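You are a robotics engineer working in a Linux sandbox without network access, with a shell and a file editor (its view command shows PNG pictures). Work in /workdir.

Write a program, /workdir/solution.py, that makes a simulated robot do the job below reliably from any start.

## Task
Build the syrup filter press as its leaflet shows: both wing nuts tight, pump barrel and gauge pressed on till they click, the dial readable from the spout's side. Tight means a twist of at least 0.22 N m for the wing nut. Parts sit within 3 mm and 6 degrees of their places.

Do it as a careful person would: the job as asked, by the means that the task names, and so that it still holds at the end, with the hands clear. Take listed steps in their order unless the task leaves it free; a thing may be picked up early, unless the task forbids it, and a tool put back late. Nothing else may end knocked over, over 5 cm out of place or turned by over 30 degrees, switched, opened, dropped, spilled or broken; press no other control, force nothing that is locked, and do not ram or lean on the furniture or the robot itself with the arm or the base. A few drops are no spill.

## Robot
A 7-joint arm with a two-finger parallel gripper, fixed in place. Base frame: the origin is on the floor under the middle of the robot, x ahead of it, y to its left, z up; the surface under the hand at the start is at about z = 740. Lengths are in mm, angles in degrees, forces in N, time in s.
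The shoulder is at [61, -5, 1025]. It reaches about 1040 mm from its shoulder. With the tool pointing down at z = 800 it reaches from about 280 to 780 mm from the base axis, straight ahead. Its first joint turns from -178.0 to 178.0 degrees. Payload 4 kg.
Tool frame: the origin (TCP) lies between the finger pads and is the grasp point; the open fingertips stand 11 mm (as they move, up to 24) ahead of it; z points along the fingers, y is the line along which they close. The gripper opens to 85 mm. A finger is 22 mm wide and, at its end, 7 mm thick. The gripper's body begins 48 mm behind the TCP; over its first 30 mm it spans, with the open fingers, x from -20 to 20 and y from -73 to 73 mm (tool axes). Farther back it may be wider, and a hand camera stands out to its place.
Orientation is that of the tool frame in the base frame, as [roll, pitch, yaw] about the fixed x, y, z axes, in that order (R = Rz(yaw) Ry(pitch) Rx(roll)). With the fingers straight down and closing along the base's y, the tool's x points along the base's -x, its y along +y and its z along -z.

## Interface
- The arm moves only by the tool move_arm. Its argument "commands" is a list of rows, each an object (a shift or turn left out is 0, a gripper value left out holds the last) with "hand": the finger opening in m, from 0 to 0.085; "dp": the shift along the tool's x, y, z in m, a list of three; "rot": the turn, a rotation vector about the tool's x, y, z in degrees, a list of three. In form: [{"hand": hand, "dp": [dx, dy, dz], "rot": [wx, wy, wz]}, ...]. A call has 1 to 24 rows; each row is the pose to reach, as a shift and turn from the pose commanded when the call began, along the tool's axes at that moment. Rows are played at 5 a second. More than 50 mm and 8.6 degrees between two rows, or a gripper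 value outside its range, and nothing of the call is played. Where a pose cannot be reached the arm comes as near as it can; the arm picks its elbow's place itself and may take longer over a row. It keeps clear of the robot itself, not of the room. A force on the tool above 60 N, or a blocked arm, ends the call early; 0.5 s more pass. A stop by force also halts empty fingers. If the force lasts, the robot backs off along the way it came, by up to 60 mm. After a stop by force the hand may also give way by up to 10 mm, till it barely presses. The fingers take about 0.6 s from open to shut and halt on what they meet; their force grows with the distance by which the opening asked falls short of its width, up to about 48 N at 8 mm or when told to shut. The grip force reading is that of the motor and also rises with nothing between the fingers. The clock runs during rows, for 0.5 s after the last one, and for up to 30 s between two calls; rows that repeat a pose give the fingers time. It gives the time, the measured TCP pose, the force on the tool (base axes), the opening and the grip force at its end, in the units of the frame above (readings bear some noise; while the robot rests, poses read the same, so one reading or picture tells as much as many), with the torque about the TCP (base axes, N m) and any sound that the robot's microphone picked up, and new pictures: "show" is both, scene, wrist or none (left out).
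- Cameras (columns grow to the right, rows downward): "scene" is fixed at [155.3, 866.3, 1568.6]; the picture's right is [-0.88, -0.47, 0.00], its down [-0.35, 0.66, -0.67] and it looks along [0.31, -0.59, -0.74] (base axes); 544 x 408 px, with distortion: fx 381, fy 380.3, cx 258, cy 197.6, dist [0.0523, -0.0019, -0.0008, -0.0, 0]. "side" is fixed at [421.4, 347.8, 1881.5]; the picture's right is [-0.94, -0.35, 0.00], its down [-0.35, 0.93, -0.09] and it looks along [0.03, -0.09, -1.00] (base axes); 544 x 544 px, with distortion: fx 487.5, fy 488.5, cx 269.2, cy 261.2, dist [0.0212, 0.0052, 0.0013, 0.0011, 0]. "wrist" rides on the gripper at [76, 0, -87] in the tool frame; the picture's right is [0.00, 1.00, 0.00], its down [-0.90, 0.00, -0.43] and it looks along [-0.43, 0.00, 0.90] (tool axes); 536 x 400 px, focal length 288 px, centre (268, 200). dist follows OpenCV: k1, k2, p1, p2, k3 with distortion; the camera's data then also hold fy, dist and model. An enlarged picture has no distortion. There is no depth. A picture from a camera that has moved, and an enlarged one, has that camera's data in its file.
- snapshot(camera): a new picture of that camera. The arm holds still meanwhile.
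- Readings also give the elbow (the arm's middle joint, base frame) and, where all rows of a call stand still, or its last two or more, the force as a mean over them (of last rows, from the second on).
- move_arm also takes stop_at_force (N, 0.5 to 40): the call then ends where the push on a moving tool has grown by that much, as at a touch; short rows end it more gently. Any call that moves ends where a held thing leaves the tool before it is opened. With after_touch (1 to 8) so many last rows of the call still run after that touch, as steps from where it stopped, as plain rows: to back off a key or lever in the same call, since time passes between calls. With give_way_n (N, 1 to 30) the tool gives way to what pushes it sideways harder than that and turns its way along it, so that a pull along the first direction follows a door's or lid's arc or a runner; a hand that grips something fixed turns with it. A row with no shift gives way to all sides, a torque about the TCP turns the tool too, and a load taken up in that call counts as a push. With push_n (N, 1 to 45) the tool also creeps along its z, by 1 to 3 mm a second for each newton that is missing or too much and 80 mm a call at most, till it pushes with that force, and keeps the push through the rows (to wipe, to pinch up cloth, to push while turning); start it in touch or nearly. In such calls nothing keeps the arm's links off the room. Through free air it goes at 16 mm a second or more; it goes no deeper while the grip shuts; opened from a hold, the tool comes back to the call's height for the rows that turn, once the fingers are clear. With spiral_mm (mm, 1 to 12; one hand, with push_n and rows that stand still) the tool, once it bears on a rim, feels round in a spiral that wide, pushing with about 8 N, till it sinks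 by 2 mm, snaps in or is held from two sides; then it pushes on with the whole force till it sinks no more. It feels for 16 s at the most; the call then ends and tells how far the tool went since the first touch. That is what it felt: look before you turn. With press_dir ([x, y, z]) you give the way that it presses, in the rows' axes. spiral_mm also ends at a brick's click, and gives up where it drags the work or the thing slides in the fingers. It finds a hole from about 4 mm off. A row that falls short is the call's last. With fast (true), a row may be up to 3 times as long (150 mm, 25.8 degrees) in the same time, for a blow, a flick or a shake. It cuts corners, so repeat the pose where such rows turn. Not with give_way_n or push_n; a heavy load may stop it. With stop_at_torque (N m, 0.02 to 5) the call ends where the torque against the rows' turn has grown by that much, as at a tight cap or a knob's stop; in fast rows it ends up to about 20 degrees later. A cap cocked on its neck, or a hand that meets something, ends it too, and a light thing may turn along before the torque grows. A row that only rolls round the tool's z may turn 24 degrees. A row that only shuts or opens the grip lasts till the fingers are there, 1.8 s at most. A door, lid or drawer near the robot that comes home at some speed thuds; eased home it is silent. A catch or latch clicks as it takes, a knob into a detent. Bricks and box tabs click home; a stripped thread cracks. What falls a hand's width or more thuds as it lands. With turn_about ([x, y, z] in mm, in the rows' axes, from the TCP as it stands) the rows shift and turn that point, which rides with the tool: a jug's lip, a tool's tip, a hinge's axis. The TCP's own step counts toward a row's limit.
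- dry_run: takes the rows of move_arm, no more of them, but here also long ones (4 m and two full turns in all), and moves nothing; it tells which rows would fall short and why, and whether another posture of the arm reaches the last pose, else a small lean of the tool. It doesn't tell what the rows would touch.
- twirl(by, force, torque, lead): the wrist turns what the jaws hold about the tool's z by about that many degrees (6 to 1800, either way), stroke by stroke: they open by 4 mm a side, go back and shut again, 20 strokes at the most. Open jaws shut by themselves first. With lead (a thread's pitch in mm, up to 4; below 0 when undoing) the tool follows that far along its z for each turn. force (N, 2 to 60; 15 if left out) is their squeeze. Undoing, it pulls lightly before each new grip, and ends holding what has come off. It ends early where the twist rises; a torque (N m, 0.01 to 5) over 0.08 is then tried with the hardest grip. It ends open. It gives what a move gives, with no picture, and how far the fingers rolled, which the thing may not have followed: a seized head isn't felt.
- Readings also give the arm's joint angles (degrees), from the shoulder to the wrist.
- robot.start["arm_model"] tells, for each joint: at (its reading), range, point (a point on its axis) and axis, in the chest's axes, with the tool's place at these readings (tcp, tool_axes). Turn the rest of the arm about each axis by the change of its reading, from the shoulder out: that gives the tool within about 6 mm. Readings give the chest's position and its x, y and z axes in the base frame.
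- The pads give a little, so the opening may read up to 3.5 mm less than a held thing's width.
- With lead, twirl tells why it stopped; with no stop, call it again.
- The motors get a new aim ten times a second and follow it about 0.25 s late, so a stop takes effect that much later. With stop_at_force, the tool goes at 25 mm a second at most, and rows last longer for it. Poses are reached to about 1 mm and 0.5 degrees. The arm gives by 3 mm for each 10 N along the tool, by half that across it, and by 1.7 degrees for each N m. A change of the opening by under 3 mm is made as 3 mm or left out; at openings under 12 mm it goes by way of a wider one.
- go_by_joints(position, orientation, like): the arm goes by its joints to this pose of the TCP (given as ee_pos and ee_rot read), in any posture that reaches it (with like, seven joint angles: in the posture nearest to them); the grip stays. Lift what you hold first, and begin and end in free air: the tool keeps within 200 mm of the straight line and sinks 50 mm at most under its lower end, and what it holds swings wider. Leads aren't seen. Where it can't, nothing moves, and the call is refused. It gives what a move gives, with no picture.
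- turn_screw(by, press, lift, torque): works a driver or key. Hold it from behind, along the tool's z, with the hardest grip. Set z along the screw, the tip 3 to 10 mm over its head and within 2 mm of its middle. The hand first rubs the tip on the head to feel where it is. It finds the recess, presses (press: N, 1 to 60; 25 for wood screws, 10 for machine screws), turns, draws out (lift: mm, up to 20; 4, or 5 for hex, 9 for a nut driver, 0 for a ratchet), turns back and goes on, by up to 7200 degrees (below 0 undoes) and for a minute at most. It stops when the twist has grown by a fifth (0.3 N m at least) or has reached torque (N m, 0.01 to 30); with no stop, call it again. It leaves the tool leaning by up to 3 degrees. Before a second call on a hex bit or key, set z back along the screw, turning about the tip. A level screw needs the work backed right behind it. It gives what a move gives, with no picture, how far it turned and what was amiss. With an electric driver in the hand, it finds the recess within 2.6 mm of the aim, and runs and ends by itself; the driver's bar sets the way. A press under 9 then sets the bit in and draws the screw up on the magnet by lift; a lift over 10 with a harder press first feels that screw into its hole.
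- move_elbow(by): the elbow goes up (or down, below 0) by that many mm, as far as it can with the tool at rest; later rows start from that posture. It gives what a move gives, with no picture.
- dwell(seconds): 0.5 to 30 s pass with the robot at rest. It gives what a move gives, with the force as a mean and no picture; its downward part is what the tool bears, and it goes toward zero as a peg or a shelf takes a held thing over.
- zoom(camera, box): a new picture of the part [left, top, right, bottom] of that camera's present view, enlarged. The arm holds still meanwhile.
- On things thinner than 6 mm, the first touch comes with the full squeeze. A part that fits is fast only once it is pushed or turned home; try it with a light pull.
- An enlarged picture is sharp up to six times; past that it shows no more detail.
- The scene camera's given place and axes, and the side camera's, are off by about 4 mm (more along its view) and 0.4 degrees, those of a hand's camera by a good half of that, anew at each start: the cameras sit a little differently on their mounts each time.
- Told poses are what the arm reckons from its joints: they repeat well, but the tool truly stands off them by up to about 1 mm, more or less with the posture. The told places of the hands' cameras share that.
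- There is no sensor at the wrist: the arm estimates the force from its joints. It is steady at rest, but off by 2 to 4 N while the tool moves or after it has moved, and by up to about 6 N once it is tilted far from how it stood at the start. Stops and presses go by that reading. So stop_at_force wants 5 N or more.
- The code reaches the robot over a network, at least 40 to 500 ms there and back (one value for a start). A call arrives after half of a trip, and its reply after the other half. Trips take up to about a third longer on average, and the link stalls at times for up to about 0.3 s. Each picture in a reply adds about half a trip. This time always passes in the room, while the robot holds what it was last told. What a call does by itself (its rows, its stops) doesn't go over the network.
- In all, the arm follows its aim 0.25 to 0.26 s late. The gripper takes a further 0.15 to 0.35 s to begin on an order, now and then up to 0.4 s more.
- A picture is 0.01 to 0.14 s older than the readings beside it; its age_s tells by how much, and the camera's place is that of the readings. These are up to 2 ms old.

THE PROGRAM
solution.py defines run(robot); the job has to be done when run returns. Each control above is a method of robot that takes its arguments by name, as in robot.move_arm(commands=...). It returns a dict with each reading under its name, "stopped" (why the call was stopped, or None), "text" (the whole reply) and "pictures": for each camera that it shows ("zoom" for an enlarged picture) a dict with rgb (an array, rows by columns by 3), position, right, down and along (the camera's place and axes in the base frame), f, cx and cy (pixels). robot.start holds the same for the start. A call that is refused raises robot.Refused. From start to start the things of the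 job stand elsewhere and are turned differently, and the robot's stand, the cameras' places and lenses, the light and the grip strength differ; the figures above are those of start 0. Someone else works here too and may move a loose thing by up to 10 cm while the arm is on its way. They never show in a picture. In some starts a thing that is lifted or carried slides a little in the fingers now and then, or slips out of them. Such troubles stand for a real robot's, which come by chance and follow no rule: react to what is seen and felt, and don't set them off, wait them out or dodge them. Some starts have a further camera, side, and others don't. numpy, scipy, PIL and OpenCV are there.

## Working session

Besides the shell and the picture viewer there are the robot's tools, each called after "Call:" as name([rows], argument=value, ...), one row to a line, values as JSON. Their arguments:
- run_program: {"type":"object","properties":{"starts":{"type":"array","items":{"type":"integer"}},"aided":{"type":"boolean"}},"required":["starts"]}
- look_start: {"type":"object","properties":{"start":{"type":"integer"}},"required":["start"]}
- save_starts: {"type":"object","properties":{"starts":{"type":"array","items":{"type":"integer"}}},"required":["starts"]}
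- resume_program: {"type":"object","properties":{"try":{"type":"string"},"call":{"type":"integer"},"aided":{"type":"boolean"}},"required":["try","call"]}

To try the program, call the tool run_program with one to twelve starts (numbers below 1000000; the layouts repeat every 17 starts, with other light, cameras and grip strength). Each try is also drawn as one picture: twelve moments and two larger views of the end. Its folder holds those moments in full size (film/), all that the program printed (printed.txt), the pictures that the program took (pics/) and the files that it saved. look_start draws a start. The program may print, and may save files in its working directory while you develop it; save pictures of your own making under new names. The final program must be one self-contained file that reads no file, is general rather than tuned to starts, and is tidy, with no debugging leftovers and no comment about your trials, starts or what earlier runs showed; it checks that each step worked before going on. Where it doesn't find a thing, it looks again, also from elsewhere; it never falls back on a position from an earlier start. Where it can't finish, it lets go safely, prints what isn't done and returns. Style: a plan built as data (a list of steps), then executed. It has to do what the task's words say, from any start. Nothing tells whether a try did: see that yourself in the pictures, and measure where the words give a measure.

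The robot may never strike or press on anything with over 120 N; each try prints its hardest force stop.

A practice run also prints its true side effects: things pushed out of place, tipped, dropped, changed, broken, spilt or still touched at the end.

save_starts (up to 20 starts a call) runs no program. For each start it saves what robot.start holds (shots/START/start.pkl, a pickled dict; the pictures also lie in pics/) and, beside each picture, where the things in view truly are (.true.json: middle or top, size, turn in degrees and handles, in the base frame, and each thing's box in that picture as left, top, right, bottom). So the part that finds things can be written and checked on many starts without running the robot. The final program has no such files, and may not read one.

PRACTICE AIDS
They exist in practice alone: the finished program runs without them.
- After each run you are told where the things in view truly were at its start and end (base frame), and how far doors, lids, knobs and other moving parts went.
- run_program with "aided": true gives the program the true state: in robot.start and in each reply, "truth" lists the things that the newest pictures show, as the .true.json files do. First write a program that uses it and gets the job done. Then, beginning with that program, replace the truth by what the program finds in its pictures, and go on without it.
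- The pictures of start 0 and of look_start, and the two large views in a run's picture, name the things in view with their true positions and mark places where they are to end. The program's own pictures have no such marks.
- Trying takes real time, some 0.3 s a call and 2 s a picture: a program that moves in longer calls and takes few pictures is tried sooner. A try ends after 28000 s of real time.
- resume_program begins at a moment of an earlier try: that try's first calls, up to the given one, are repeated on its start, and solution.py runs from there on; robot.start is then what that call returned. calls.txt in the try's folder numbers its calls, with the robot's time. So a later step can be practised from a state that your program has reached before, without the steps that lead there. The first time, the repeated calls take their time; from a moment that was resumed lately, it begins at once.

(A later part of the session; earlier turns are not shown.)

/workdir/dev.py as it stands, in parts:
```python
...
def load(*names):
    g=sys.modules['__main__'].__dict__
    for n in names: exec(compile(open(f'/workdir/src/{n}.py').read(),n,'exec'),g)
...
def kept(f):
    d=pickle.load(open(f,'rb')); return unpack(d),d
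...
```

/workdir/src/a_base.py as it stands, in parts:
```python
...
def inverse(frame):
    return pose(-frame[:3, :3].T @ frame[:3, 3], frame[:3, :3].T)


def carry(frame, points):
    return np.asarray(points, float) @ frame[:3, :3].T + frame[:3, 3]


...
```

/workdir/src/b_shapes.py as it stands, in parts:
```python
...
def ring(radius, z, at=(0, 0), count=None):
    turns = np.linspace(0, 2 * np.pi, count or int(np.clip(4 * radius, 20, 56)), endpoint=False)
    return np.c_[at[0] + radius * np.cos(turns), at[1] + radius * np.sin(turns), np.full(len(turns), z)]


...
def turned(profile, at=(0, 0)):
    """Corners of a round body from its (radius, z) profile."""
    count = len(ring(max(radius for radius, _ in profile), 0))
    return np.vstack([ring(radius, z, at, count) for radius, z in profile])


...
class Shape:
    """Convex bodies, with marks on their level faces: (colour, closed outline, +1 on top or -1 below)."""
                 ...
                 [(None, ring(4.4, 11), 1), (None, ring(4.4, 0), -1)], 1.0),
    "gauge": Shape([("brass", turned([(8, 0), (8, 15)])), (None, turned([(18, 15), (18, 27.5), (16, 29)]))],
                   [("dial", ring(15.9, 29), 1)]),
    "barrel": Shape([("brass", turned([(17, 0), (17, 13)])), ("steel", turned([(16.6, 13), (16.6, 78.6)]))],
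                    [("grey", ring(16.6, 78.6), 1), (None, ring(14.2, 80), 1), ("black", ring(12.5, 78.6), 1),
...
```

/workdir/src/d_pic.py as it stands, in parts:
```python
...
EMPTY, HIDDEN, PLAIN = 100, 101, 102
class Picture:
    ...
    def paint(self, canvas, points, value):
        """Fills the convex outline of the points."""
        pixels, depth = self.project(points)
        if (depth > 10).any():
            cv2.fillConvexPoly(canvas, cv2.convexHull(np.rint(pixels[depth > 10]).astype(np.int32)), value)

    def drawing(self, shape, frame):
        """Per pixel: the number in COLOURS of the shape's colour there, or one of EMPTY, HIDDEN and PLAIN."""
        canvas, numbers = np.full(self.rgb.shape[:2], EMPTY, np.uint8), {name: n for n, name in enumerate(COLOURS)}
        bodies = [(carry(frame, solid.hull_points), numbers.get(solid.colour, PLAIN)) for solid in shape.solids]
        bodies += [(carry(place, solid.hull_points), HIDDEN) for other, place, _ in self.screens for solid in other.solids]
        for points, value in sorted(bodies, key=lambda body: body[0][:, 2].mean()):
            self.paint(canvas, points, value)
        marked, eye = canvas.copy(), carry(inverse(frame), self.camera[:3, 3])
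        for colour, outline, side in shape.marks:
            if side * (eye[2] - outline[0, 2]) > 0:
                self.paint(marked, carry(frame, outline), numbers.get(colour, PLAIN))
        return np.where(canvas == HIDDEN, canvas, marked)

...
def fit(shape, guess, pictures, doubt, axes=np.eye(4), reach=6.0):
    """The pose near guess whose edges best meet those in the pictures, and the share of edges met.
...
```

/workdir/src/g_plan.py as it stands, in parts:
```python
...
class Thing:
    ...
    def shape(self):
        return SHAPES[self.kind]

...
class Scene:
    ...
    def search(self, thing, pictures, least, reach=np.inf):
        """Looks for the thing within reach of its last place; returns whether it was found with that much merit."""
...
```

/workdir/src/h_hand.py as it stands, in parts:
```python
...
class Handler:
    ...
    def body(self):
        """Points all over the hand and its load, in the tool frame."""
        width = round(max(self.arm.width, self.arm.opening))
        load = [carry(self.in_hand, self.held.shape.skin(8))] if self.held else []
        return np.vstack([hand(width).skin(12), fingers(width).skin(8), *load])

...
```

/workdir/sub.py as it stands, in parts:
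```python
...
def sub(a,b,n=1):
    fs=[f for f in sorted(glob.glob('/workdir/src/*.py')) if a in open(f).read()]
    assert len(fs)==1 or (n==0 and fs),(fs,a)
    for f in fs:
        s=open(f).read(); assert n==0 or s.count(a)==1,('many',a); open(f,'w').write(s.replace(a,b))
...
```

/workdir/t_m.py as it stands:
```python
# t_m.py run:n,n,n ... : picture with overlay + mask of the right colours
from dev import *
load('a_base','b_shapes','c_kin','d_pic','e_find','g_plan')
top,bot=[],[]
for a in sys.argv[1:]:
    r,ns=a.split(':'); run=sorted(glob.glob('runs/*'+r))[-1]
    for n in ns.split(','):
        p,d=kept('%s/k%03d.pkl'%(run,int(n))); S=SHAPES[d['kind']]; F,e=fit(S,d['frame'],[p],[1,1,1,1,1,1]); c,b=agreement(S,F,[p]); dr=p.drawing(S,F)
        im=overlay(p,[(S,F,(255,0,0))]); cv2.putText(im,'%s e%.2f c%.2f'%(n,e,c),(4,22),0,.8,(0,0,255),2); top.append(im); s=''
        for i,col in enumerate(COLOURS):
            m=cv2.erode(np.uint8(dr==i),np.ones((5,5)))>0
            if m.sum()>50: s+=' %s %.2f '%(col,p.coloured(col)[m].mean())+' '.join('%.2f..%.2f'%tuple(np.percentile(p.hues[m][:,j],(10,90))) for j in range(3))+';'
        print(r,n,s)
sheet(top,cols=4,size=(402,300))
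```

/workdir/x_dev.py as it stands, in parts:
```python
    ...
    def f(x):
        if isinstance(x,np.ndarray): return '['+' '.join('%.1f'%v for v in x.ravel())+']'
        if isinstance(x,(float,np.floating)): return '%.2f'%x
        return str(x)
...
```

View /workdir/v/m.png

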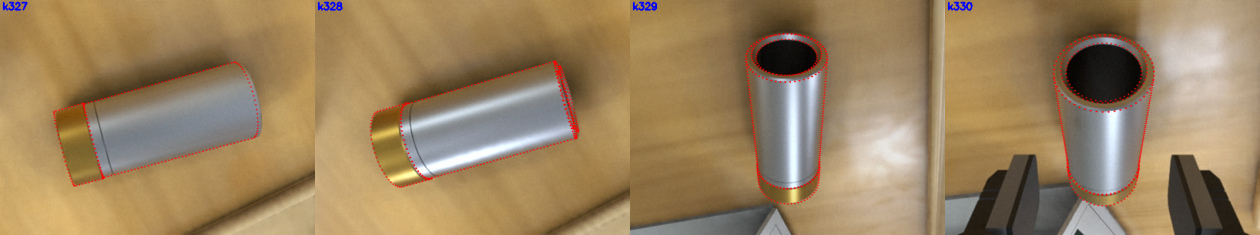

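```bash
cd /workdir && for s in 47 48 50; do echo "## $s"; grep -n -B3 "missed the nut\|nut slipped\|met something" runs/021_start$s/log.txt | grep -v "measure\|CHECKPOINT" | cut -d- -f2- | cut -c1-100 | head -36; done
```

```text
## 47
 1691 at grip None [-0.0 0.0 -0.2] [-1.7 1.9 2.4] room 13.98
 1692 gripped 1.20 0.00 [-1.8 1.9 2.5]
602: 1693 TROUBLE the fingers missed the nut
-
 2546 grip plunger 8 False slant 0.00 [0.5 18.3 40.0]
 2553 at grip TOUCH [0.7 0.3 -8.6] [-2.9 3.3 0.8] room 8.94
854: 2553 TROUBLE the fingers met something on their way to the plunger
## 48
 1622 held nut 0.74 [-0.0 0.0 0.1] [-0.1 0.0 0.0] k199
 1627 DROP 14 nut [520.5 242.2 897.1]
512: 1629 TROUBLE the nut slipped out of the fingers
-
 1807 held nut 0.81 [-2.3 0.5 2.6] [-1.5 -0.4 -0.6] k221
 1814 held nut 0.76 [0.3 0.0 -0.4] [-0.3 -0.2 -0.1] k222
563: 1820 TROUBLE the nut slipped out of the fingers
## 50
  832 grip nut 11 False slant 0.00 [19.0 18.3 24.0]
  840 at grip TOUCH [-0.3 -1.4 -12.9] [-1.0 -0.3 1.9] room 3.66
288:  840 TROUBLE the fingers met something on their way to the nut
-
 1700 at grip None [-0.1 -0.5 0.4] [-1.5 -0.4 2.7] room 0.27
 1702 gripped 29.30 0.00 [-2.2 -0.3 0.3]
595: 1703 TROUBLE the fingers missed the nut
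-
 1733 held nut 0.70 [-2.2 -0.4 2.2] [-0.2 -0.6 -0.2] k277
 1747 held nut 0.61 [-0.2 0.0 0.2] [-0.5 -1.2 -0.6] k278
609: 1753 TROUBLE the nut slipped out of the fingers
-
 1856 at grip None [0.0 -0.4 -0.5] [-2.6 -1.0 2.4] room 0.12
 1857 gripped 29.50 0.40 [-2.2 -2.3 5.8]
639: 1859 TROUBLE the fingers missed the nut
-
 1896 held nut 0.74 [-3.2 -0.0 5.2] [1.3 -29.0 -0.0] k298
 1898 held nut 0.75 [-1.9 -0.1 2.0] [0.8 17.6 0.3] k299
 1902 DROP 7 nut [534.7 302.7 770.8]
655: 1904 TROUBLE the nut slipped out of the fingers
```

```bash
cd /workdir && export OMP_NUM_THREADS=1; awk '$1>=1670 && $1<=1760' runs/021_start50/log.txt | grep -v "tray\|CHECK\|sits" | cut -c1-100 | head -30; awk '$1>=1845 && $1<=1900' runs/021_start50/log.txt | grep -v "tray\|CHECK\|sits" | cut -c1-100 | head -24;  awk '$1>=1795 && $1<=1822' runs/021_start48/log.txt | grep -v "tray\|CHECK\|sits" | cut -c1-100; awk '$1>=1680 && $1<=1693' runs/021_start47/log.txt | grep -v "tray\|CHECK\|sits" | cut -c1-100
```

```text
 1674 down TOUCH [0.3 0.2 -2.0] [-0.3 -0.4 -0.3] slant 9.64
 1682 search nut 0.47 [529.7 -146.8 754.1] 89.90 k269 k270
 1682 grip nut 38 True slant 10.00 [5.2 14.5 19.9]
 1692 measure nut 0.49 [0.3 -0.2 0.1] [-0.6 0.2 -0.6] k271
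 1692 grip nut 38 True slant 10.00 [5.2 14.4 20.0]
 1695 measure nut 0.49 [0.3 0.1 -0.8] [0.1 0.2 0.0] k272
 1700 at grip None [-0.1 -0.5 0.4] [-1.5 -0.4 2.7] room 0.27
 1702    STOP move_arm stopped in row 1: the held thing left the tool; the commanded pose is now the
 1702 gripped 29.30 0.00 [-2.2 -0.3 0.3]
 1703 TROUBLE the fingers missed the nut
 1717 search nut 0.57 [535.3 -150.1 754.4] 89.40 k273 k274
 1717 grip nut 38 True slant 10.00 [5.2 14.6 20.0]
 1722 measure nut 0.63 [-0.1 0.4 -1.5] [0.1 0.4 0.3] k275
 1722 grip nut 38 True slant 10.00 [5.1 14.7 20.1]
 1724 measure nut 0.63 [0.2 -0.1 -1.0] [-0.1 -0.1 -0.3] k276
 1730 at grip None [0.7 -0.8 0.7] [-1.3 -1.6 0.0] room 0.38
 1731 gripped 37.20 49.70 [-3.5 -1.4 4.9]
 1733 held nut 0.70 [-2.2 -0.4 2.2] [-0.2 -0.6 -0.2] k277
 1747 held nut 0.61 [-0.2 0.0 0.2] [-0.5 -1.2 -0.6] k278
 1753    STOP move_arm stopped in row 10: the held thing left the tool; the commanded pose is now th
 1753 TROUBLE the nut slipped out of the fingers
 1848 measure nut 0.56 [0.1 0.5 -0.1] [0.2 -0.6 -0.8] k292
 1848 grip nut 38 True slant 10.00 [-4.9 14.0 20.1]
 1851 measure nut 0.62 [-0.7 -0.1 -0.5] [0.1 0.4 1.1] k293
 1856 at grip None [0.0 -0.4 -0.5] [-2.6 -1.0 2.4] room 0.12
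 1857 gripped 29.50 0.40 [-2.2 -2.3 5.8]
 1859 TROUBLE the fingers missed the nut
 1871   gone nut 0.42 [560.0 316.6 753.8]
 1871 search nut 0.46 [549.3 313.8 754.5] 94.46
 1874 search nut 0.60 [548.2 315.4 754.7] 92.12 k294 k295
 1874 grip nut 23 False slant 0.00 [5.2 17.3 10.8]
 1885 measure nut 0.67 [-0.1 -0.3 -0.3] [0.1 0.1 0.7] k296
 1885 grip nut 23 False slant 0.00 [5.2 17.3 10.8]
 1887 measure nut 0.71 [-0.1 0.2 -0.2] [0.3 -0.0 0.5] k297
 1892 at grip None [-0.1 -0.1 0.3] [-2.1 -2.3 1.8] room 2.73
 1894 gripped 22.80 49.70 [-2.1 -2.3 1.9]
 1896 held nut 0.74 [-3.2 -0.0 5.2] [1.3 -29.0 -0.0] k298
 1898 held nut 0.75 [-1.9 -0.1 2.0] [0.8 17.6 0.3] k299
 1796 measure nut 0.61 [-0.1 -0.4 -1.2] [-1.5 -0.3 -0.5] k219
 1796 grip nut 38 True slant 10.00 [5.1 14.9 12.1]
 1800 measure nut 0.64 [0.1 -0.1 -0.9] [-0.1 0.3 -0.1] k220
 1804 at grip None [-0.2 0.2 0.2] [-0.5 0.6 1.1] room 0.13
 1805 gripped 37.50 32.10 [-0.4 0.6 2.6]
 1807 held nut 0.81 [-2.3 0.5 2.6] [-1.5 -0.4 -0.6] k221
 1814 held nut 0.76 [0.3 0.0 -0.4] [-0.3 -0.2 -0.1] k222
 1820    STOP move_arm stopped in row 10: the held thing left the tool; the commanded pose is now th
 1820 TROUBLE the nut slipped out of the fingers
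 1683 measure nut 0.25 [-0.9 -0.5 2.1] [0.4 -0.4 0.4] k202
 1683 grip nut 11 False slant 0.00 [-28.7 -5.1 33.9]
 1686 measure nut 0.23 [0.2 0.7 -0.1] [0.0 -0.3 -0.7] k203
 1691 at grip None [-0.0 0.0 -0.2] [-1.7 1.9 2.4] room 13.98
 1692 gripped 1.20 0.00 [-1.8 1.9 2.5]
 1693 TROUBLE the fingers missed the nut
```

```bash
cd /workdir && for s in 47 48 49 45; do echo "## $s"; grep "DROP\|push [a-z]* -\?[0-9]\|pushed\|TROUBLE" runs/021_start$s/log.txt | grep -v "test drop" | awk '/ push [a-z]* /{p=$1" "$3" c"$4" d"$8; next} /pushed/{print p" -> "$3,$4,$5,$6; p=""; next} {if(p)print p" (no push)"; p=""; print substr($0,1,60)}' | head -40 | paste -sd'|' ; done
```

```text
## 47
   85 DROP 1 pad [504.9 76.7 903.9]|108 pad c-1.00 d30 -> TOUCH [-30.1 8.9 9.1]|  171 DROP 2 gauge [545.2 -36.5 796.1]|188 pad c-0.50 d15 -> TOUCH [5.9 18.9 22.9]|221 pad c0.00 d60 -> None [-0.1 -0.6 -0.2]|252 pad c1.00 d15 -> TOUCH [15.2 2.4 8.1]|278 pad c5.00 d30 -> TOUCH [18.8 -7.3 12.9]|  433 TROUBLE the arm was stopped: stopped in row 10: the he|  475 DROP 3 frame [491.7 -14.6 812.9]|  741 DROP 4 frame [525.7 147.9 907.7]|763 frame c-1.00 d30 -> None [0.1 -0.0 0.1]|801 frame c-1.00 d30 -> None [-0.4 0.4 0.5]|832 frame c-1.00 d30 -> TOUCH [3.1 30.8 11.6]|872 frame c0.50 d30 -> TOUCH [1.8 -11.2 2.4]|910 frame c-1.00 d30 -> TOUCH [11.3 -3.1 7.3]|  968 DROP 5 frame [455.4 106.9 902.4]| 1074 DROP 6 pad [526.9 149.4 905.2]|1096 pad c5.00 d60 -> None [0.1 0.4 -0.0]|1129 pad c7.50 d10 -> TOUCH [-3.2 -9.5 8.1]|1162 pad c11.75 d45 -> None [3.3 -0.4 4.8]|1203 pad c24.50 d45 -> None [-0.3 -0.4 0.2]| 1262 DROP 7 pad [609.5 234.2 777.4]| 1407 DROP 8 nut [622.6 489.0 899.6]| 1478 TROUBLE the arm was stopped: stopped in row 4: the hel| 1611 DROP 9 nut [600.8 343.3 905.6]|1634 nut c-1.00 d30 -> None [-0.1 0.1 0.5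]| 1693 TROUBLE the fingers missed the nut|1717 nut c-1.00 d30 -> None [-0.2 -0.1 0.5]|1752 nut c5.50 d15 -> None [-0.8 0.8 1.0]|1884 nut c-1.00 d30 -> None [0.3 0.6 -0.4]|1936 nut c-1.00 d30 -> None [-0.1 -0.1 -0.1]|1976 nut c0.00 d60 -> None [-0.0 -0.3 -0.1]| 2104 DROP 10 gauge [571.3 170.5 945.3]| 2208 DROP 11 barrel [548.5 -123.8 906.7]| 2257 DROP 12 barrel [552.6 -92.2 877.3]| 2422 DROP 13 plunger [595.9 180.4 1010.3]| 2474 DROP 14 plunger [533.2 367.7 830.1]|2510 plunger c-0.50 d15 -> None [-0.4 0.3 -0.4]| 2553 TROUBLE the fingers met something on their way to the | 2848 TROUBLE the plunger was not found
## 48
   93 DROP 1 pad [421.3 268.0 908.1]|114 pad c-1.00 d30 -> None [0.2 0.1 -0.1]|  168 DROP 2 pad [380.4 209.4 902.5]|  263 TROUBLE the arm was stopped: stopped in row 3: the hel|  368 DROP 3 pad [399.1 226.0 906.4]|  419 DROP 4 pad [510.3 177.9 842.1]|  422 TROUBLE the pad slipped out of the fingers|  469 DROP 5 waffle [478.5 -178.8 901.6]|  511 DROP 6 waffle [641.9 138.7 910.5]|  604 DROP 7 pad [474.7 514.4 901.6]|  658 DROP 8 pad [473.6 512.8 892.6]|  777 DROP 9 frame [388.8 193.1 907.6]|  820 DROP 10 frame [491.0 181.3 909.6]|842 frame c0.00 d60 -> TOUCH [59.9 -10.7 9.9]|874 frame c1.00 d60 -> TOUCH [9.1 44.2 5.9]|900 frame c0.50 d45 -> TOUCH [46.0 -8.0 10.6]|926 frame c1.50 d30 -> None [0.2 0.2 -0.1]|969 frame c1.50 d60 -> TOUCH [38.3 11.5 4.1]|1013 frame c5.50 d45 -> TOUCH [47.2 -8.7 10.7]|1038 frame c6.00 d30 -> TOUCH [5.6 31.1 13.6]|1074 frame c7.50 d30 -> None [0.0 0.0 -0.3]|1109 frame c2.00 d45 -> TOUCH [13.1 -14.5 7.4]|1145 frame c7.00 d45 -> None [0.3 -0.2 -0.3]| 1173 TROUBLE the second frame does not stay in its place|1185 frame c5.50 d15 -> None [0.2 0.0 -0.1]| 1310 DROP 11 pad [476.6 508.6 899.4]| 1354 DROP 12 pad [407.5 249.1 907.9]| 1448 DROP 13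 head [641.0 145.4 916.6]|1475 head c-1.00 d30 -> TOUCH [28.6 1.0 9.1]|1513 head c0.50 d30 -> None [0.9 -0.8 1.6]| 1627 DROP 14 nut [520.5 242.2 897.1]| 1629 TROUBLE the nut slipped out of the fingers|1734 nut c-1.00 d30 -> None [0.0 -0.4 -0.1]| 1820 TROUBLE the nut slipped out of the fingers| 1858 DROP 15 nut [614.8 205.9 783.3]| 1897 TROUBLE the arm was stopped: stopped in row 5: the hel| 2077 DROP 16 gauge [548.8 224.8 917.2]| 2119 DROP 17 gauge [623.9 130.1 764.6]| 2122 TROUBLE the gauge slipped out of the fingers| 2315 TROUBLE the gauge was not found
## 49
   89 DROP 1 pad [270.9 386.7 904.4]|111 pad c-1.00 d30 -> TOUCH [-29.4 7.8 10.6]|139 pad c-1.00 d30 -> None [0.8 0.1 0.4]|  205 DROP 2 pad [469.9 525.7 903.6]|230 pad c5.00 d60 -> None [0.1 -0.3 0.0]|277 pad c2.00 d120 -> None [0.1 -0.1 0.4]|318 pad c-0.50 d15 -> None [-0.8 2.2 3.7]|  544 DROP 3 pad [290.1 338.4 902.3]|  583 DROP 4 pad [294.8 323.6 872.0]|  686 DROP 5 waffle [476.5 218.9 903.0]|  734 DROP 6 waffle [384.1 284.8 908.7]|  834 DROP 7 pad [294.2 347.3 908.0]|  995 DROP 8 pad [134.4 562.1 902.9]| 1171 DROP 9 nut [315.6 554.4 904.6]|1202 nut c-1.00 d30 -> TOUCH [9.2 -9.4 13.8]| 1319 DROP 10 nut [268.8 716.1 782.0]| 1503 DROP 11 gauge [467.7 350.4 945.7]|1545 gauge c-0.50 d15 -> None [0.7 -0.0 -0.4]| 1577 TROUBLE the gauge is not where it was| 1617 DROP 12 gauge [445.1 348.2 955.9]| 1807 TROUBLE the gauge was not found| 2001 TROUBLE the gauge was not found| 2180 TROUBLE the gauge was not found| 2378 TROUBLE the gauge was not found| 2565 TROUBLE the gauge was not found| 2750 TROUBLE the gauge was not found| 2932 TROUBLE the gauge was not found| 3114 TROUBLE the gauge was not found| 3301 TROUBLE the gauge was not found
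## 45
  102 DROP 1 pad [338.0 353.6 912.1]|  224 DROP 2 frame [295.0 193.8 904.5]|  335 DROP 3 pad [301.6 287.3 913.2]|  384 DROP 4 pad [540.6 236.4 904.9]|409 pad c-1.00 d30 -> None [4.5 -0.8 3.9]|  564 DROP 5 waffle [358.0 97.9 904.0]|589 waffle c-1.00 d30 -> TOUCH [27.5 5.2 10.6]|636 waffle c-1.00 d30 -> TOUCH [-4.0 31.3 7.1]|684 waffle c-1.00 d30 -> None [0.1 -0.1 0.3]|720 waffle c-0.50 d45 -> None [-0.0 0.4 0.5]|755 waffle c-1.00 d30 -> None [0.5 -0.2 -0.6]|  826 DROP 6 waffle [488.6 203.8 929.8]|899 waffle c-1.00 d30 -> TOUCH [-0.2 30.4 6.9]|930 waffle c-1.00 d30 -> TOUCH [-29.9 -0.6 0.4]|967 waffle c-1.00 d30 -> TOUCH [-0.4 -30.7 6.9]|1005 waffle c-1.00 d30 -> TOUCH [28.4 -0.1 1.3]| 1066 TROUBLE the arm was stopped: stopped in row 5: the hel| 1109 DROP 7 pad [319.8 285.7 906.7]|1133 pad c-1.00 d30 -> TOUCH [6.1 -16.2 11.4]|1165 pad c-0.50 d45 -> TOUCH [40.9 16.2 7.5]|1200 pad c1.00 d45 -> TOUCH [44.4 -6.6 8.0]|1242 pad c1.00 d45 -> None [0.5 0.3 0.0]| 1601 TROUBLE the pad was not found| 1924 TROUBLE the stand was not found| 2221 TROUBLE the stand was not found| 2524 TROUBLE the stand was not found| 2826 TROUBLE the stand was not found| 3120 TROUBLE the stand was not found| 3412 TROUBLE the stand was not found| 3719 TROUBLE the stand was not found| 4013 TROUBLE the stand was not found| 4313 TROUBLE the stand was not found
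```

```bash
cd /workdir && awk '$1>=2470' runs/021_start47/log.txt | grep -v "  tray\|push down\|CHECKPOINT\|test drop\| over \|HEARD thud" | awk '!/search/ || /k[0-9]+$/' | cut -c1-100 | head -70
```

```text
 2474 DROP 14 plunger [533.2 367.7 830.1]
 2493 search plunger 0.42 [588.0 417.4 767.1] 94.40 k303 k304
 2500 search plunger 0.44 [589.6 416.1 759.3] 90.48 k305 k306
 2500 sits plunger [77.4 242.0 -120.8] 90.48 90.48
 2500 grip plunger 30 False slant 0.00 [0.7 22.1 89.8]
 2510 measure plunger 0.41 [-0.3 -0.0 -0.8] [0.1 -0.7 0.0] k307
 2510 push plunger -0.50 [-0.2 1.0 0.0] 15 from [614.1 297.3 781.1] slant 0.00
 2519 pushed None [-0.4 0.3 -0.4] [-2.0 2.7 2.2]
 2536 search plunger 0.38 [589.7 432.5 764.3] 92.61 k308 k309
 2536 sits plunger [77.4 258.3 -115.7] 92.61 92.61
 2536 grip plunger 8 False slant 0.00 [0.4 18.2 39.2]
 2546 measure plunger 0.40 [-1.7 -2.3 -6.6] [-2.5 -0.6 1.4] k310
 2546 grip plunger 8 False slant 0.00 [0.5 18.3 40.0]
 2548 measure plunger 0.44 [-0.3 0.4 -0.1] [0.1 0.0 -0.0] k311
 2553 at grip TOUCH [0.7 0.3 -8.6] [-2.9 3.3 0.8] room 8.94
 2553 TROUBLE the fingers met something on their way to the plunger
 2571 search plunger 0.37 [587.7 432.8 758.0] 88.52 k312 k313
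 2571 sits plunger [75.5 258.7 -122.0] 88.52 88.52
 2571 grip plunger 30 False slant 0.00 [1.4 20.5 90.5]
 2581 measure plunger 0.36 [-0.4 -0.0 -1.1] [-0.4 -0.7 0.2] k314
 2581 grip plunger 30 False slant 0.00 [1.6 20.5 90.7]
 2583 measure plunger 0.40 [0.2 -1.6 1.5] [1.8 0.4 0.0] k315
 2588 at grip None [0.2 -0.2 -0.8] [-2.6 3.0 2.3] room -1.16
 2589 gripped 29.60 35.80 [-2.7 3.0 2.4]
 2590 held plunger 0.47 [-0.6 0.4 1.0] [-0.5 -0.5 0.5] k316
 2593 held plunger 0.49 [0.0 -0.1 0.2] [-0.5 -0.1 -0.0] k317
 2598 down TOUCH [0.3 0.5 -0.3] [-2.6 1.6 3.1] slant 2.50
 2605 search plunger 0.39 [430.1 495.9 763.0] 92.02 k318 k319
 2605 sits plunger [-82.1 321.8 -117.1] 92.02 92.02
 2605 grip plunger 24 True slant 40.00 [1.2 13.3 66.5]
 2614 measure plunger 0.39 [-0.8 -1.3 -0.8] [-0.1 0.2 1.2] k320
 2614 grip plunger 24 True slant 40.00 [1.1 13.3 66.4]
 2616 measure plunger 0.32 [0.7 0.0 -0.9] [-0.3 -0.2 -0.3] k321
 2620 at grip None [0.2 0.1 -0.4] [-2.1 -0.1 3.6] room 5.68
 2622 gripped 23.60 36.30 [-3.2 -0.7 2.8]
 2623 held plunger 0.41 [-2.8 0.1 2.4] [0.2 -9.7 -0.6] k322
 2632 held plunger 0.50 [-0.2 -0.0 -0.3] [-0.6 6.9 0.2] k323
 2636 down TOUCH [0.2 0.4 4.1] [-1.3 1.7 2.5] slant 49.60
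 2648 search plunger 0.52 [468.0 496.8 746.3] 0.11 k324 k325
 2648 sits plunger [-44.2 322.6 -133.8] 0.11 0.11
 2648 grip plunger 30 True slant 0.11 [0.0 -0.0 99.6]
 2652 measure plunger 0.59 [-0.1 -0.2 0.1] [-0.1 0.1 1.1] k326
 2652 grip plunger 30 True slant 0.18 [-0.0 0.0 99.6]
 2655 measure plunger 0.60 [0.0 0.1 -0.3] [0.0 -0.1 -0.4] k327
 2659 at grip None [0.3 -0.4 -0.2] [-2.0 1.3 1.7] room 78.36
 2660 gripped 29.60 36.20 [-3.4 3.3 1.4]
 2662 held plunger 0.59 [-0.5 -0.1 -0.0] [-0.1 -0.0 -0.1] k328
 2668 measure stand 0.72 [0.4 0.1 0.3] [-0.1 -0.0 0.1] k329
 2668 measure barrel 0.65 [-0.4 -0.4 -1.0] [0.1 -0.0 0.2] k330
 2670 held plunger 0.61 [0.2 -0.3 0.1] [0.2 0.2 -0.2] k331
 2678 slide None [-0.2 0.0 -0.9] [-4.4 1.6 6.5]
 2686 search plunger 0.23 [512.1 174.7 878.8] 0.19 k332 k333
 2698 search plunger 0.25 [512.0 175.3 878.9] 0.58 k334 k335
 2714 search plunger 0.22 [511.9 175.4 879.1] 0.33 k336 k337
 2740 stock s338 []
 2752 search plunger 0.23 [512.2 175.4 879.0] 0.58 k339 k340
 2764 search plunger 0.24 [512.0 175.2 879.4] 0.66 k341 k342
 2780 search plunger 0.24 [511.8 175.3 879.1] 0.29 k343 k344
 2807 stock s345 []
 2820 search plunger 0.22 [511.9 175.6 878.9] 0.73 k346 k347
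 2831 search plunger 0.23 [512.4 175.1 879.3] 0.19 k348 k349
 2848 search plunger 0.21 [512.3 174.9 879.1] 0.36 k350 k351
 2848 TROUBLE the plunger was not found
 2862 search plunger 0.20 [512.4 175.1 880.2] 0.55 k352 k353
 2876 search plunger 0.21 [512.3 175.5 879.1] 0.36 k354 k355
 2893 search plunger 0.22 [511.8 175.0 879.2] 0.35 k356 k357
 2924 stock s358 []
 2936 search plunger 0.23 [512.2 175.5 879.3] 0.51 k359 k360
 2948 search plunger 0.24 [512.2 175.5 878.3] 0.55 k361 k362
 2964 search plunger 0.23 [511.6 174.7 879.3] 0.41 k363 k364
```

```bash
cd /workdir && cat runs/01[678]_*/log.txt runs/021_*/log.txt | python3 -c "
import sys,re,collections,numpy as np
last={};S=collections.defaultdict(list);L=collections.defaultdict(list)
for l in sys.stdin:
    w=l.split()
    if len(w)>3 and w[1]=='search' and re.search(r'k\d+$',l): last[w[2]]=float(w[3]); k=w[2]
    if len(w)>3 and w[1]=='sits' and last:
        v=[float(x) for x in re.search(r'\[(.*?)\]',l).group(1).split()]
        if k in last:
            m=last.pop(k)
            (S if np.hypot(v[0],v[1])<4 and abs(v[2])<12 else L)[k+(' lying' if float(w[-1])>30 else '')].append(m)
for N,D in(('seated',S),('loose',L)):
  for k,v in D.items(): print(N,k,len(v),np.percentile(v,(0,10,50,100)).round(2))
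"; cat runs/01[678]_*/log.txt runs/021_*/log.txt | awk '$2=="measure"||$2=="held"{print $2,$3,$4}' | python3 -c "
import sys,collections,numpy as np
D=collections.defaultdict(list)
for l in sys.stdin: a,b,c=l.split(); D[a,b].append(float(c))
for k,v in sorted(D.items()): print(k,len(v),np.percentile(v,(0,3,10,50)).round(2))"
```

```text
seated pad 67 [0.34 0.73 0.82 0.91]
seated frame 34 [0.63 0.65 0.74 0.83]
seated waffle 20 [0.62 0.72 0.76 0.87]
seated head 15 [0.63 0.66 0.7  0.77]
seated nut 23 [0.37 0.52 0.61 0.71]
seated gauge 7 [0.69 0.7  0.72 0.79]
seated barrel 3 [0.59 0.59 0.61 0.7 ]
seated plunger 1 [0.36 0.36 0.36 0.36]
loose pad 125 [0.59 0.73 0.83 0.93]
loose frame 61 [0.36 0.62 0.77 0.92]
loose waffle 32 [0.51 0.58 0.69 0.77]
loose head 20 [0.65 0.68 0.72 0.81]
loose nut lying 140 [0.29 0.45 0.62 0.75]
loose nut 30 [0.28 0.48 0.64 0.73]
loose gauge 31 [0.26 0.46 0.66 0.73]
loose barrel lying 19 [0.26 0.26 0.3  0.5 ]
loose barrel 4 [0.56 0.57 0.6  0.69]
loose plunger 4 [0.5  0.51 0.52 0.59]
loose pad lying 5 [0.82 0.82 0.83 0.84]
loose gauge lying 4 [0.25 0.25 0.29 0.71]
loose plunger lying 5 [0.37 0.37 0.38 0.44]
('held', 'barrel') 18 [0.22 0.24 0.25 0.55]
('held', 'frame') 78 [0.62 0.67 0.71 0.8 ]
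('held', 'gauge') 62 [0.   0.01 0.03 0.38]
('held', 'head') 34 [0.31 0.44 0.52 0.74]
('held', 'nut') 279 [0.3  0.52 0.61 0.72]
('held', 'pad') 167 [0.43 0.55 0.71 0.86]
('held', 'plunger') 24 [0.41 0.43 0.48 0.6 ]
('held', 'waffle') 46 [0.55 0.64 0.72 0.86]
('measure', 'barrel') 62 [0.11 0.14 0.14 0.31]
('measure', 'frame') 88 [0.62 0.65 0.69 0.81]
('measure', 'gauge') 77 [0.04 0.04 0.21 0.68]
('measure', 'head') 61 [0.45 0.47 0.49 0.71]
('measure', 'nut') 376 [0.22 0.32 0.49 0.67]
('measure', 'pad') 199 [0.65 0.7  0.79 0.88]
('measure', 'plunger') 17 [0.32 0.33 0.36 0.44]
('measure', 'stand') 261 [0.24 0.36 0.41 0.5 ]
('measure', 'waffle') 54 [0.5  0.61 0.66 0.74]
```

```bash
cd /workdir && export OMP_NUM_THREADS=1; grep -H "held gauge 0.[012]\|measure gauge 0.[01]\|held barrel 0.2" runs/01[678]_*/log.txt | awk '{print $1,$3,$4,$5,$NF}' | sed 's/runs\///;s/\/log.txt://' | awk 'NR%4==1' | head -14; python3 t_m.py 021_start47:332,333,331,328,324,318,320,322
```

```text
017_start23 held gauge 0.03 k133
017_start25 measure gauge 0.04 k127
017_start25 measure gauge 0.04 k142
017_start27 held gauge 0.04 k136
017_start27 held gauge 0.03 k172
017_start27 held gauge 0.01 k199
017_start30 held gauge 0.29 k124
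021_start47 332  pale 0.79 -0.75..0.26 -0.25..-0.17 0.48..0.50; red 0.97 -1.00..-0.72 0.65..0.89 0.21..0.35;
021_start47 333  pale 0.85 -0.58..0.37 -0.25..-0.18 0.48..0.50; red 0.94 -0.90..-0.50 0.60..0.90 0.19..0.36;
021_start47 331  pale 1.00 0.19..0.51 -0.33..-0.24 0.48..0.53; red 0.99 -1.51..-0.68 0.50..0.94 0.20..0.45;
021_start47 328  pale 1.00 0.09..0.39 -0.30..-0.23 0.48..0.51; red 0.95 -1.70..-0.80 0.44..0.96 0.17..0.47;
021_start47 324  pale 1.00 0.26..0.43 -0.30..-0.24 0.47..0.51; red 0.93 -0.98..-0.53 0.51..0.88 0.16..0.34;
021_start47 318  pale 1.00 0.34..0.43 -0.27..-0.24 0.48..0.51; red 0.95 -1.05..-0.74 0.55..0.86 0.15..0.36;
021_start47 320  pale 0.99 0.11..0.41 -0.28..-0.20 0.44..0.51; red 0.97 -1.15..-0.80 0.57..0.89 0.19..0.34;
021_start47 322  pale 0.85 -0.39..0.31 -0.33..-0.17 0.39..0.54; red 0.86 -1.77..-1.25 0.35..0.86 0.23..0.41;
```

View /workdir/v/m.png

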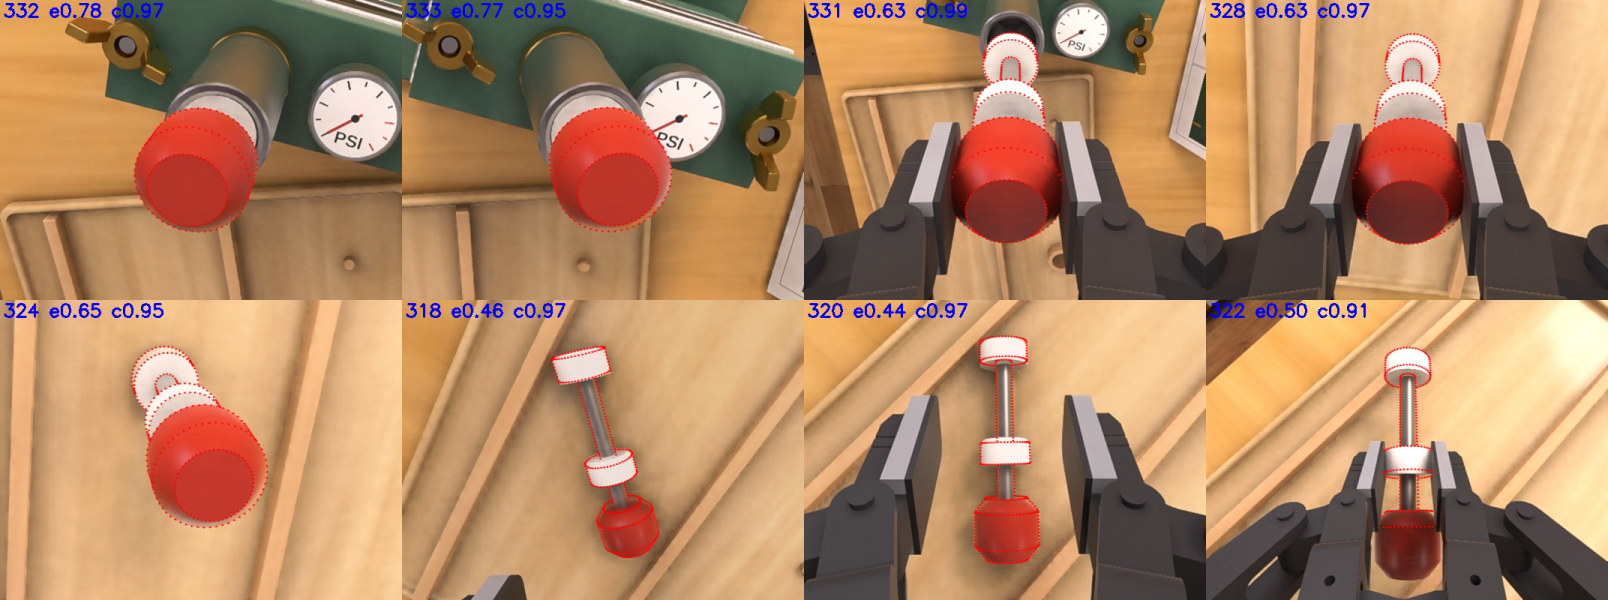

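```bash
cd /workdir && export OMP_NUM_THREADS=1; cp -r src src_old4; cat sub.py; cat > /tmp/p1.py <<'E'
from sub import *
sub('''        bodies = [(carry(frame, solid.hull_points), numbers.get(solid.colour, PLAIN)) for solid in shape.solids]
        bodies += [(carry(place, solid.hull_points), HIDDEN) for other, place, _ in self.screens for solid in other.solids]
        for points, value in sorted(bodies, key=lambda body: body[0][:, 2].mean()):
            self.paint(canvas, points, value)
        marked, eye = canvas.copy(), carry(inverse(frame), self.camera[:3, 3])
''','''        eye = carry(inverse(frame), self.camera[:3, 3])
        solids = sorted(shape.solids, key=lambda solid: -abs(solid.hull_points[:, 2].mean() - eye[2]))
        own = [(carry(frame, solid.hull_points), numbers.get(solid.colour, PLAIN)) for solid in solids]
        others = [(carry(place, solid.hull_points), HIDDEN) for other, place, _ in self.screens for solid in other.solids]
        heights = [points[:, 2].mean() for points, _ in own + others]
        for number in np.argsort(sorted(heights[:len(own)]) + heights[len(own):], kind="stable"):
            self.paint(canvas, *(own + others)[number])
        marked = canvas.copy()
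''')
sub('''    "gauge": Shape([("brass", turned([(8, 0), (8, 15)])), (None, turned([(18, 15), (18, 27.5), (16, 29)]))],
                   [("dial", ring(15.9, 29), 1)]),
''','''    "gauge": Shape([("brass", turned([(8, 0), (8, 15)])), ("grey", turned([(16, 15), (16, 15.2)])),
                    (None, turned([(16, 15.2), (18, 17), (18, 27.5), (16, 29)]))],
                   [("dial", ring(15.9, 29), 1), (None, ring(4.8, 0), -1)]),
''')
E
python3 /tmp/p1.py; python3 t_m.py 021_start48:259,261,262,263,265,268 017_start23:133 017_start27:136 017_start25:127 021_start49:205 021_start50:329,330
```

```text
import glob
def sub(a,b,n=1):
    fs=[f for f in sorted(glob.glob('/workdir/src/*.py')) if a in open(f).read()]
    assert len(fs)==1 or (n==0 and fs),(fs,a)
    for f in fs:
        s=open(f).read(); assert n==0 or s.count(a)==1,('many',a); open(f,'w').write(s.replace(a,b))
def cut(a,z,b):
    """replace from a up to (not including) z"""
    fs=[f for f in sorted(glob.glob('/workdir/src/*.py')) if a in open(f).read()]; assert len(fs)==1,(fs,a)
    s=open(fs[0]).read(); assert s.count(a)==1,('many',a); i=s.index(a); j=s.index(z,i+1) if z else len(s); open(fs[0],'w').write(s[:i]+b+s[j:])
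021_start48 259  grey 1.00 -0.44..-0.22 -0.28..-0.20 0.44..0.51; brass 0.64 -0.82..-0.29 -0.09..0.04 -0.33..0.14;
021_start48 261  grey 1.00 -0.54..-0.02 -0.28..-0.20 0.43..0.53; brass 0.72 -0.86..-0.28 -0.08..0.06 -0.32..0.09;
021_start48 262  grey 0.91 -0.69..-0.01 -0.31..-0.14 0.28..0.55; brass 0.84 -1.03..-0.33 -0.08..0.14 -0.54..-0.03;
021_start48 263  grey 0.72 -0.93..-0.08 -0.30..-0.10 0.16..0.56; brass 0.84 -1.57..-0.54 -0.08..0.20 -0.73..-0.05;
021_start48 265  grey 0.78 -0.42..0.06 -0.24..-0.03 0.05..0.49; brass 0.49 -0.81..0.09 -0.25..0.01 -0.33..0.49;
021_start48 268  grey 0.76 -0.40..-0.14 -0.27..-0.02 0.03..0.52; brass 0.48 -0.80..-0.15 -0.27..0.03 -0.31..0.52;
017_start23 133  dial 0.92 -0.51..0.19 -0.27..-0.25 0.48..0.49;
017_start27 136  dial 0.92 -0.40..0.14 -0.26..-0.23 0.49..0.51;
017_start25 127  dial 0.92 -0.22..0.27 -0.29..-0.23 0.44..0.51;
021_start49 205  grey 0.76 -0.63..-0.26 -0.19..-0.08 0.26..0.45; brass 0.99 -0.92..-0.55 0.02..0.15 -0.54..-0.34;
021_start50 329  grey 0.30 -0.42..0.05 -0.23..0.03 -0.04..0.49; steel 0.90 -0.21..0.54 -0.27..-0.08 0.28..0.53; black 0.51 -2.33..-1.83 -0.22..-0.05 0.28..0.44; brass 0.82 -0.43..0.42 -0.10..0.09 -0.28..-0.07;
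021_start50 330  grey 0.24 -0.40..-0.10 -0.20..0.03 -0.03..0.45; steel 0.93 -0.25..0.42 -0.27..-0.10 0.33..0.53; black 0.66 -2.36..-1.46 -0.21..-0.04 0.26..0.44; brass 0.09 -0.43..-0.13 -0.06..0.10 -0.11..0.10;
```

View /workdir/v/m.png

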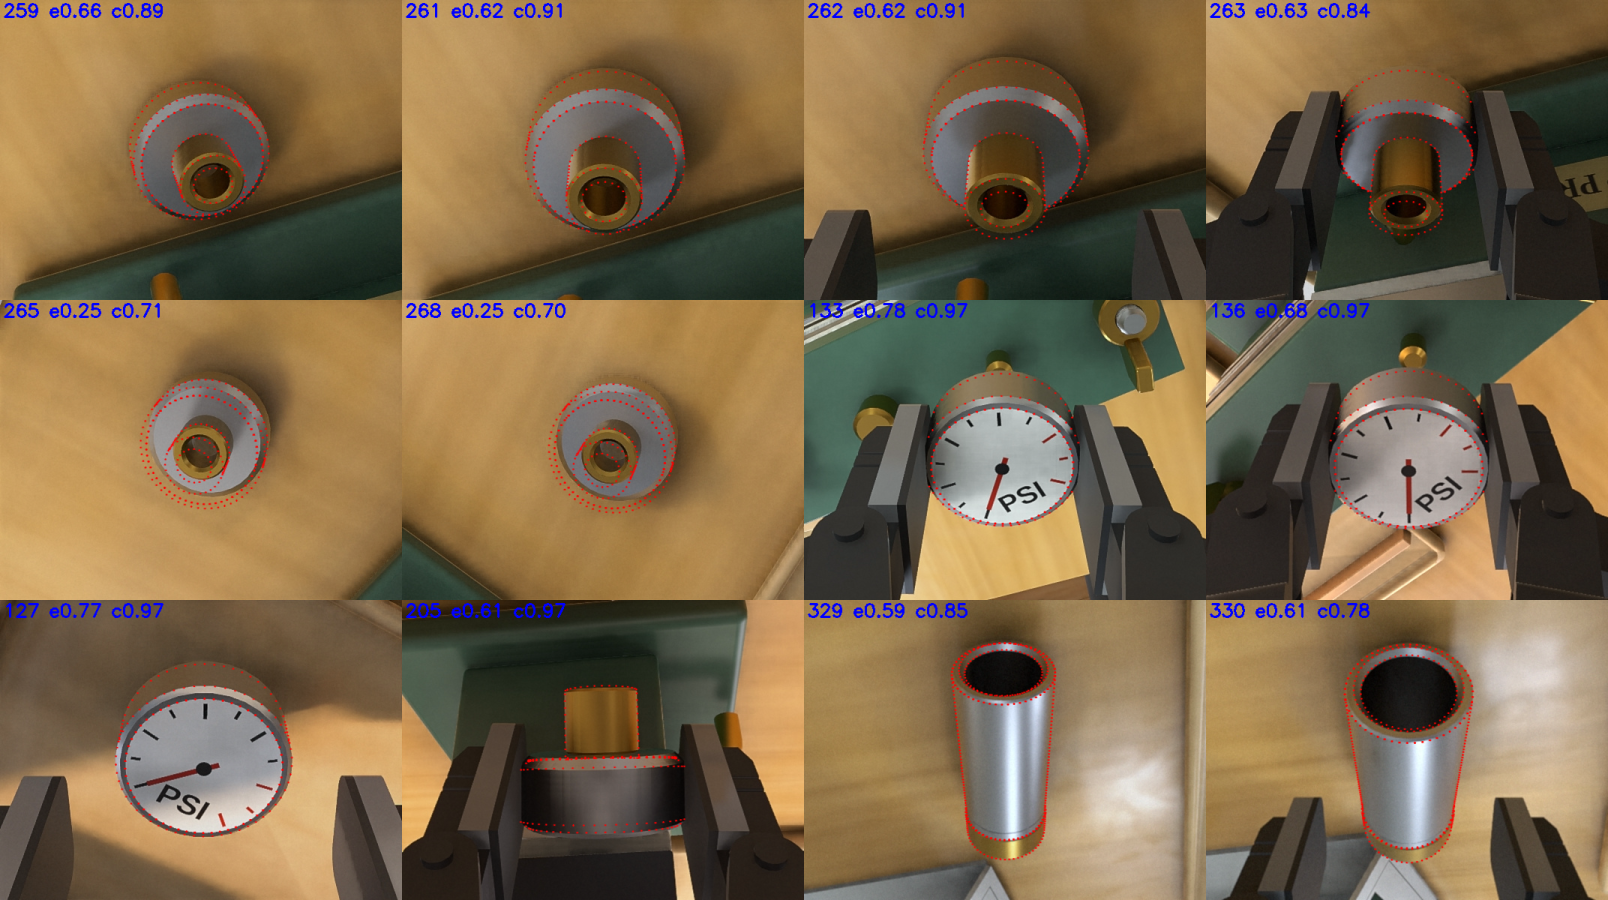

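```bash
cd /workdir && export OMP_NUM_THREADS=1; cat > /tmp/tune.py <<'E'
import sys; sys.path.insert(0,'/workdir')
from dev import *
load('a_base','b_shapes','c_kin','d_pic','e_find','g_plan')
def K(run,ns): return [kept('runs/%s/k%03d.pkl'%(run,n)) for n in ns]
def gauge(z0,z1,bore,r0,top):
    return Shape([("brass", turned([(8, 0), (8, z0)])), ("grey", turned([(r0, z0), (r0, z0+.2)])),
                    (None, turned([(r0, z0+.2), (18, z1), (18, top), (16, 29)]))],
                   [("dial", ring(15.9, 29), 1), (None, ring(bore, 0), -1)])
def plunger(rod,za,zb,zc,zd,r0,r1,d0,d1):
    return Shape([("pale", turned([(12, 0), (12, 10)])), (None, turned([(rod, 10), (rod, za+1)])),
                      ("pale", turned([(12, d0), (12, d1)])),
                      ("red", turned([(r0, za), (r1, za+(zb-za)*.4),(15, zb), (15, zc), (r1,104-(104-zc)*.4),(r0, 104)]))])
if sys.argv[1]=='g':
    P=K('021_start48',(259,261,262,263,264,273))+K('021_start49',(205,))+K('021_start46',(193,194,195))+K('017_start23',(133,)); f=gauge; x=[14,16,4.8,16,27.5]
else:
    P=K('021_start47',(332,331,328,324,318,320,322,321,314,316,326,303)); f=plunger; x=[3,77,85,96,0,10,13.5,51,61]
def score(x):
    S=f(*x); return np.mean([fit(S,d['frame'],[p],[2,2,2,2,2,2])[1] for p,d in P])
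best=score(x); print(x,best)
for step in (1,.5):
  for i in range(len(x)):
    if f is plunger and i==4: continue
    for s in (step,-step):
        while True:
            y=list(x); y[i]+=s; v=score(y)
            if v>best+.001: x,best=y,v
            else: break
  print(x,best)
E
(python3 /tmp/tune.py g & python3 /tmp/tune.py p; wait)
```

```text
[14, 16, 4.8, 16, 27.5] 0.6889710492223854
[13, 15, 4.8, 16, 27.5] 0.7015383984096993
[13, 15.5, 4.3, 16, 27.5] 0.715649316781406
[3, 77, 85, 96, 0, 10, 13.5, 51, 61] 0.5208491228685831
[4, 78, 83, 95, 0, 10, 13.5, 51, 61] 0.551859012112626
[4, 78, 83, 95, 0, 10, 13.5, 51, 61] 0.551859012112626
```

```bash
cd /workdir && export OMP_NUM_THREADS=1; awk '$1>=600 && $1<=1250' runs/021_start46/log.txt | grep "search nut.*k[0-9]*$\| grip nut\|down \|TROUBLE\|DROP\|push nut" | awk '/ grip /{g=$1" grip "$4" "$5" "$7; next} {if(g)print g; g=""; print}' | cut -c1-72 | head -50 | paste - - ; cat t_cp.py; ls runs/021_start46/cp*
```

```text
  607 DROP 5 head [427.6 14.0 907.6]	  609 TROUBLE the arm was stopped on its way: test drop
  659 DROP 6 head [445.5 53.9 911.4]	  661 TROUBLE the arm was stopped on its way: test drop
  753 search nut 0.41 [573.8 379.3 754.5] 91.43 k109 k110	762 grip 23 False 0.00
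  773 DROP 7 nut [563.5 374.0 787.9]	  776 TROUBLE the arm was stopped: test drop
  797 search nut 0.48 [562.4 373.3 758.4] 122.30 k113 k114	808 grip 11 False 0.00
  826 down TOUCH [-0.0 0.1 -1.6] [-0.3 -2.7 -1.6] slant 10.50	  833 search nut 0.69 [561.2 307.5 747.6] 89.54 k119 k120
838 grip 23 False 10.00	  856 down None [0.7 -0.1 -3.5] [-0.6 -4.4 1.6] slant 11.60
  864 search nut 0.59 [563.4 313.7 748.5] 89.41 k125 k126	869 grip 23 False 0.00
  897 search nut 0.68 [552.9 307.8 746.6] 89.64 k131 k132	909 grip 11 False 10.00
  926 down None [0.1 0.3 -4.8] [-1.0 -1.2 -1.5] slant 11.02	  934 search nut 0.56 [561.2 316.4 748.4] 89.15 k137 k138
939 grip 11 False 10.00	  956 down None [0.4 0.1 -4.8] [-1.4 0.4 -0.8] slant 10.10
  964 search nut 0.54 [565.9 316.4 747.7] 89.70 k143 k144	969 grip 11 False 10.00
  987 down TOUCH [-0.2 0.0 -1.9] [-0.8 -1.5 -0.9] slant 10.00	  994 search nut 0.56 [557.7 318.0 748.2] 89.70 k149 k150
999 grip 11 False 10.00	 1016 down None [0.4 -0.3 -5.2] [0.0 -1.3 -1.9] slant 15.30
 1024 search nut 0.58 [563.1 319.6 747.4] 89.43 k155 k156	1028 grip 38 True 0.00
 1051 down TOUCH [0.0 -0.1 0.7] [-0.7 -1.3 -1.4] slant 1.30	 1058 search nut 0.56 [431.3 413.1 753.8] 89.08 k161 k162
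1074 grip 38 True 10.00	 1099 down TOUCH [0.1 0.3 -0.7] [0.5 -4.3 -0.7] slant 60.26
 1112 search nut 0.64 [418.6 479.5 745.0] 1.91 k167 k168	1117 grip 38 True 0.02
 1145 TROUBLE the first wing nut does not stay in its place	 1152 search nut 0.57 [452.8 239.6 868.7] 1.51 k174 k175
 1166 search nut 0.74 [656.8 515.7 749.3] 91.55 k176 k177	1171 grip 38 True 20.00
 1196 DROP 8 nut [430.2 459.9 761.1]	 1199 down test drop [0.2 -0.1 4.3] [-0.5 -3.2 -2.7] slant 48.51
 1211 search nut 0.61 [423.0 463.7 744.5] 0.88 k182 k183	1217 grip 38 True 0.35
 1249 search nut 0.57 [578.7 198.8 868.3] 0.99 k189 k190	
exec(open('t_top.py').read().split("if __name__=='__main__':\n    ims")[0])
def from_cp(f):
    st=pickle.load(open(f,'rb')); b=Builder.__new__(Builder); b.scene=Scene(); b.held=b.pinch=b.in_hand=None
    for t,(k,F,s) in zip(b.scene.things,st['things']): t.frame,t.state=F,s
    b.parts={PLAN[i]:b.scene.things[j] for i,j in st['parts'].items()}
    b.arm=FakeArm(); b.arm.chain=Chain.__new__(Chain); b.arm.chain.__dict__=st['chain']; b.arm.joints=np.array(st['reading']['joint angles'])
    return b
def kframe(run,n): return pickle.load(open('%s/k%03d.pkl'%(run,n),'rb'))['frame']
runs/021_start46/cp_1.pkl
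runs/021_start46/cp_10.pkl
runs/021_start46/cp_2.pkl
runs/021_start46/cp_3.pkl
runs/021_start46/cp_4.pkl
runs/021_start46/cp_5.pkl
runs/021_start46/cp_6.pkl
runs/021_start46/cp_7.pkl
runs/021_start46/cp_8.pkl
runs/021_start46/cp_9.pkl
runs/021_start46/cp_t1.pkl
runs/021_start46/cp_t10.pkl
runs/021_start46/cp_t11.pkl
runs/021_start46/cp_t12.pkl
runs/021_start46/cp_t13.pkl
runs/021_start46/cp_t14.pkl
runs/021_start46/cp_t15.pkl
runs/021_start46/cp_t16.pkl
runs/021_start46/cp_t17.pkl
runs/021_start46/cp_t18.pkl
runs/021_start46/cp_t19.pkl
runs/021_start46/cp_t2.pkl
runs/021_start46/cp_t3.pkl
runs/021_start46/cp_t4.pkl
runs/021_start46/cp_t5.pkl
runs/021_start46/cp_t6.pkl
runs/021_start46/cp_t7.pkl
runs/021_start46/cp_t8.pkl
runs/021_start46/cp_t9.pkl
```

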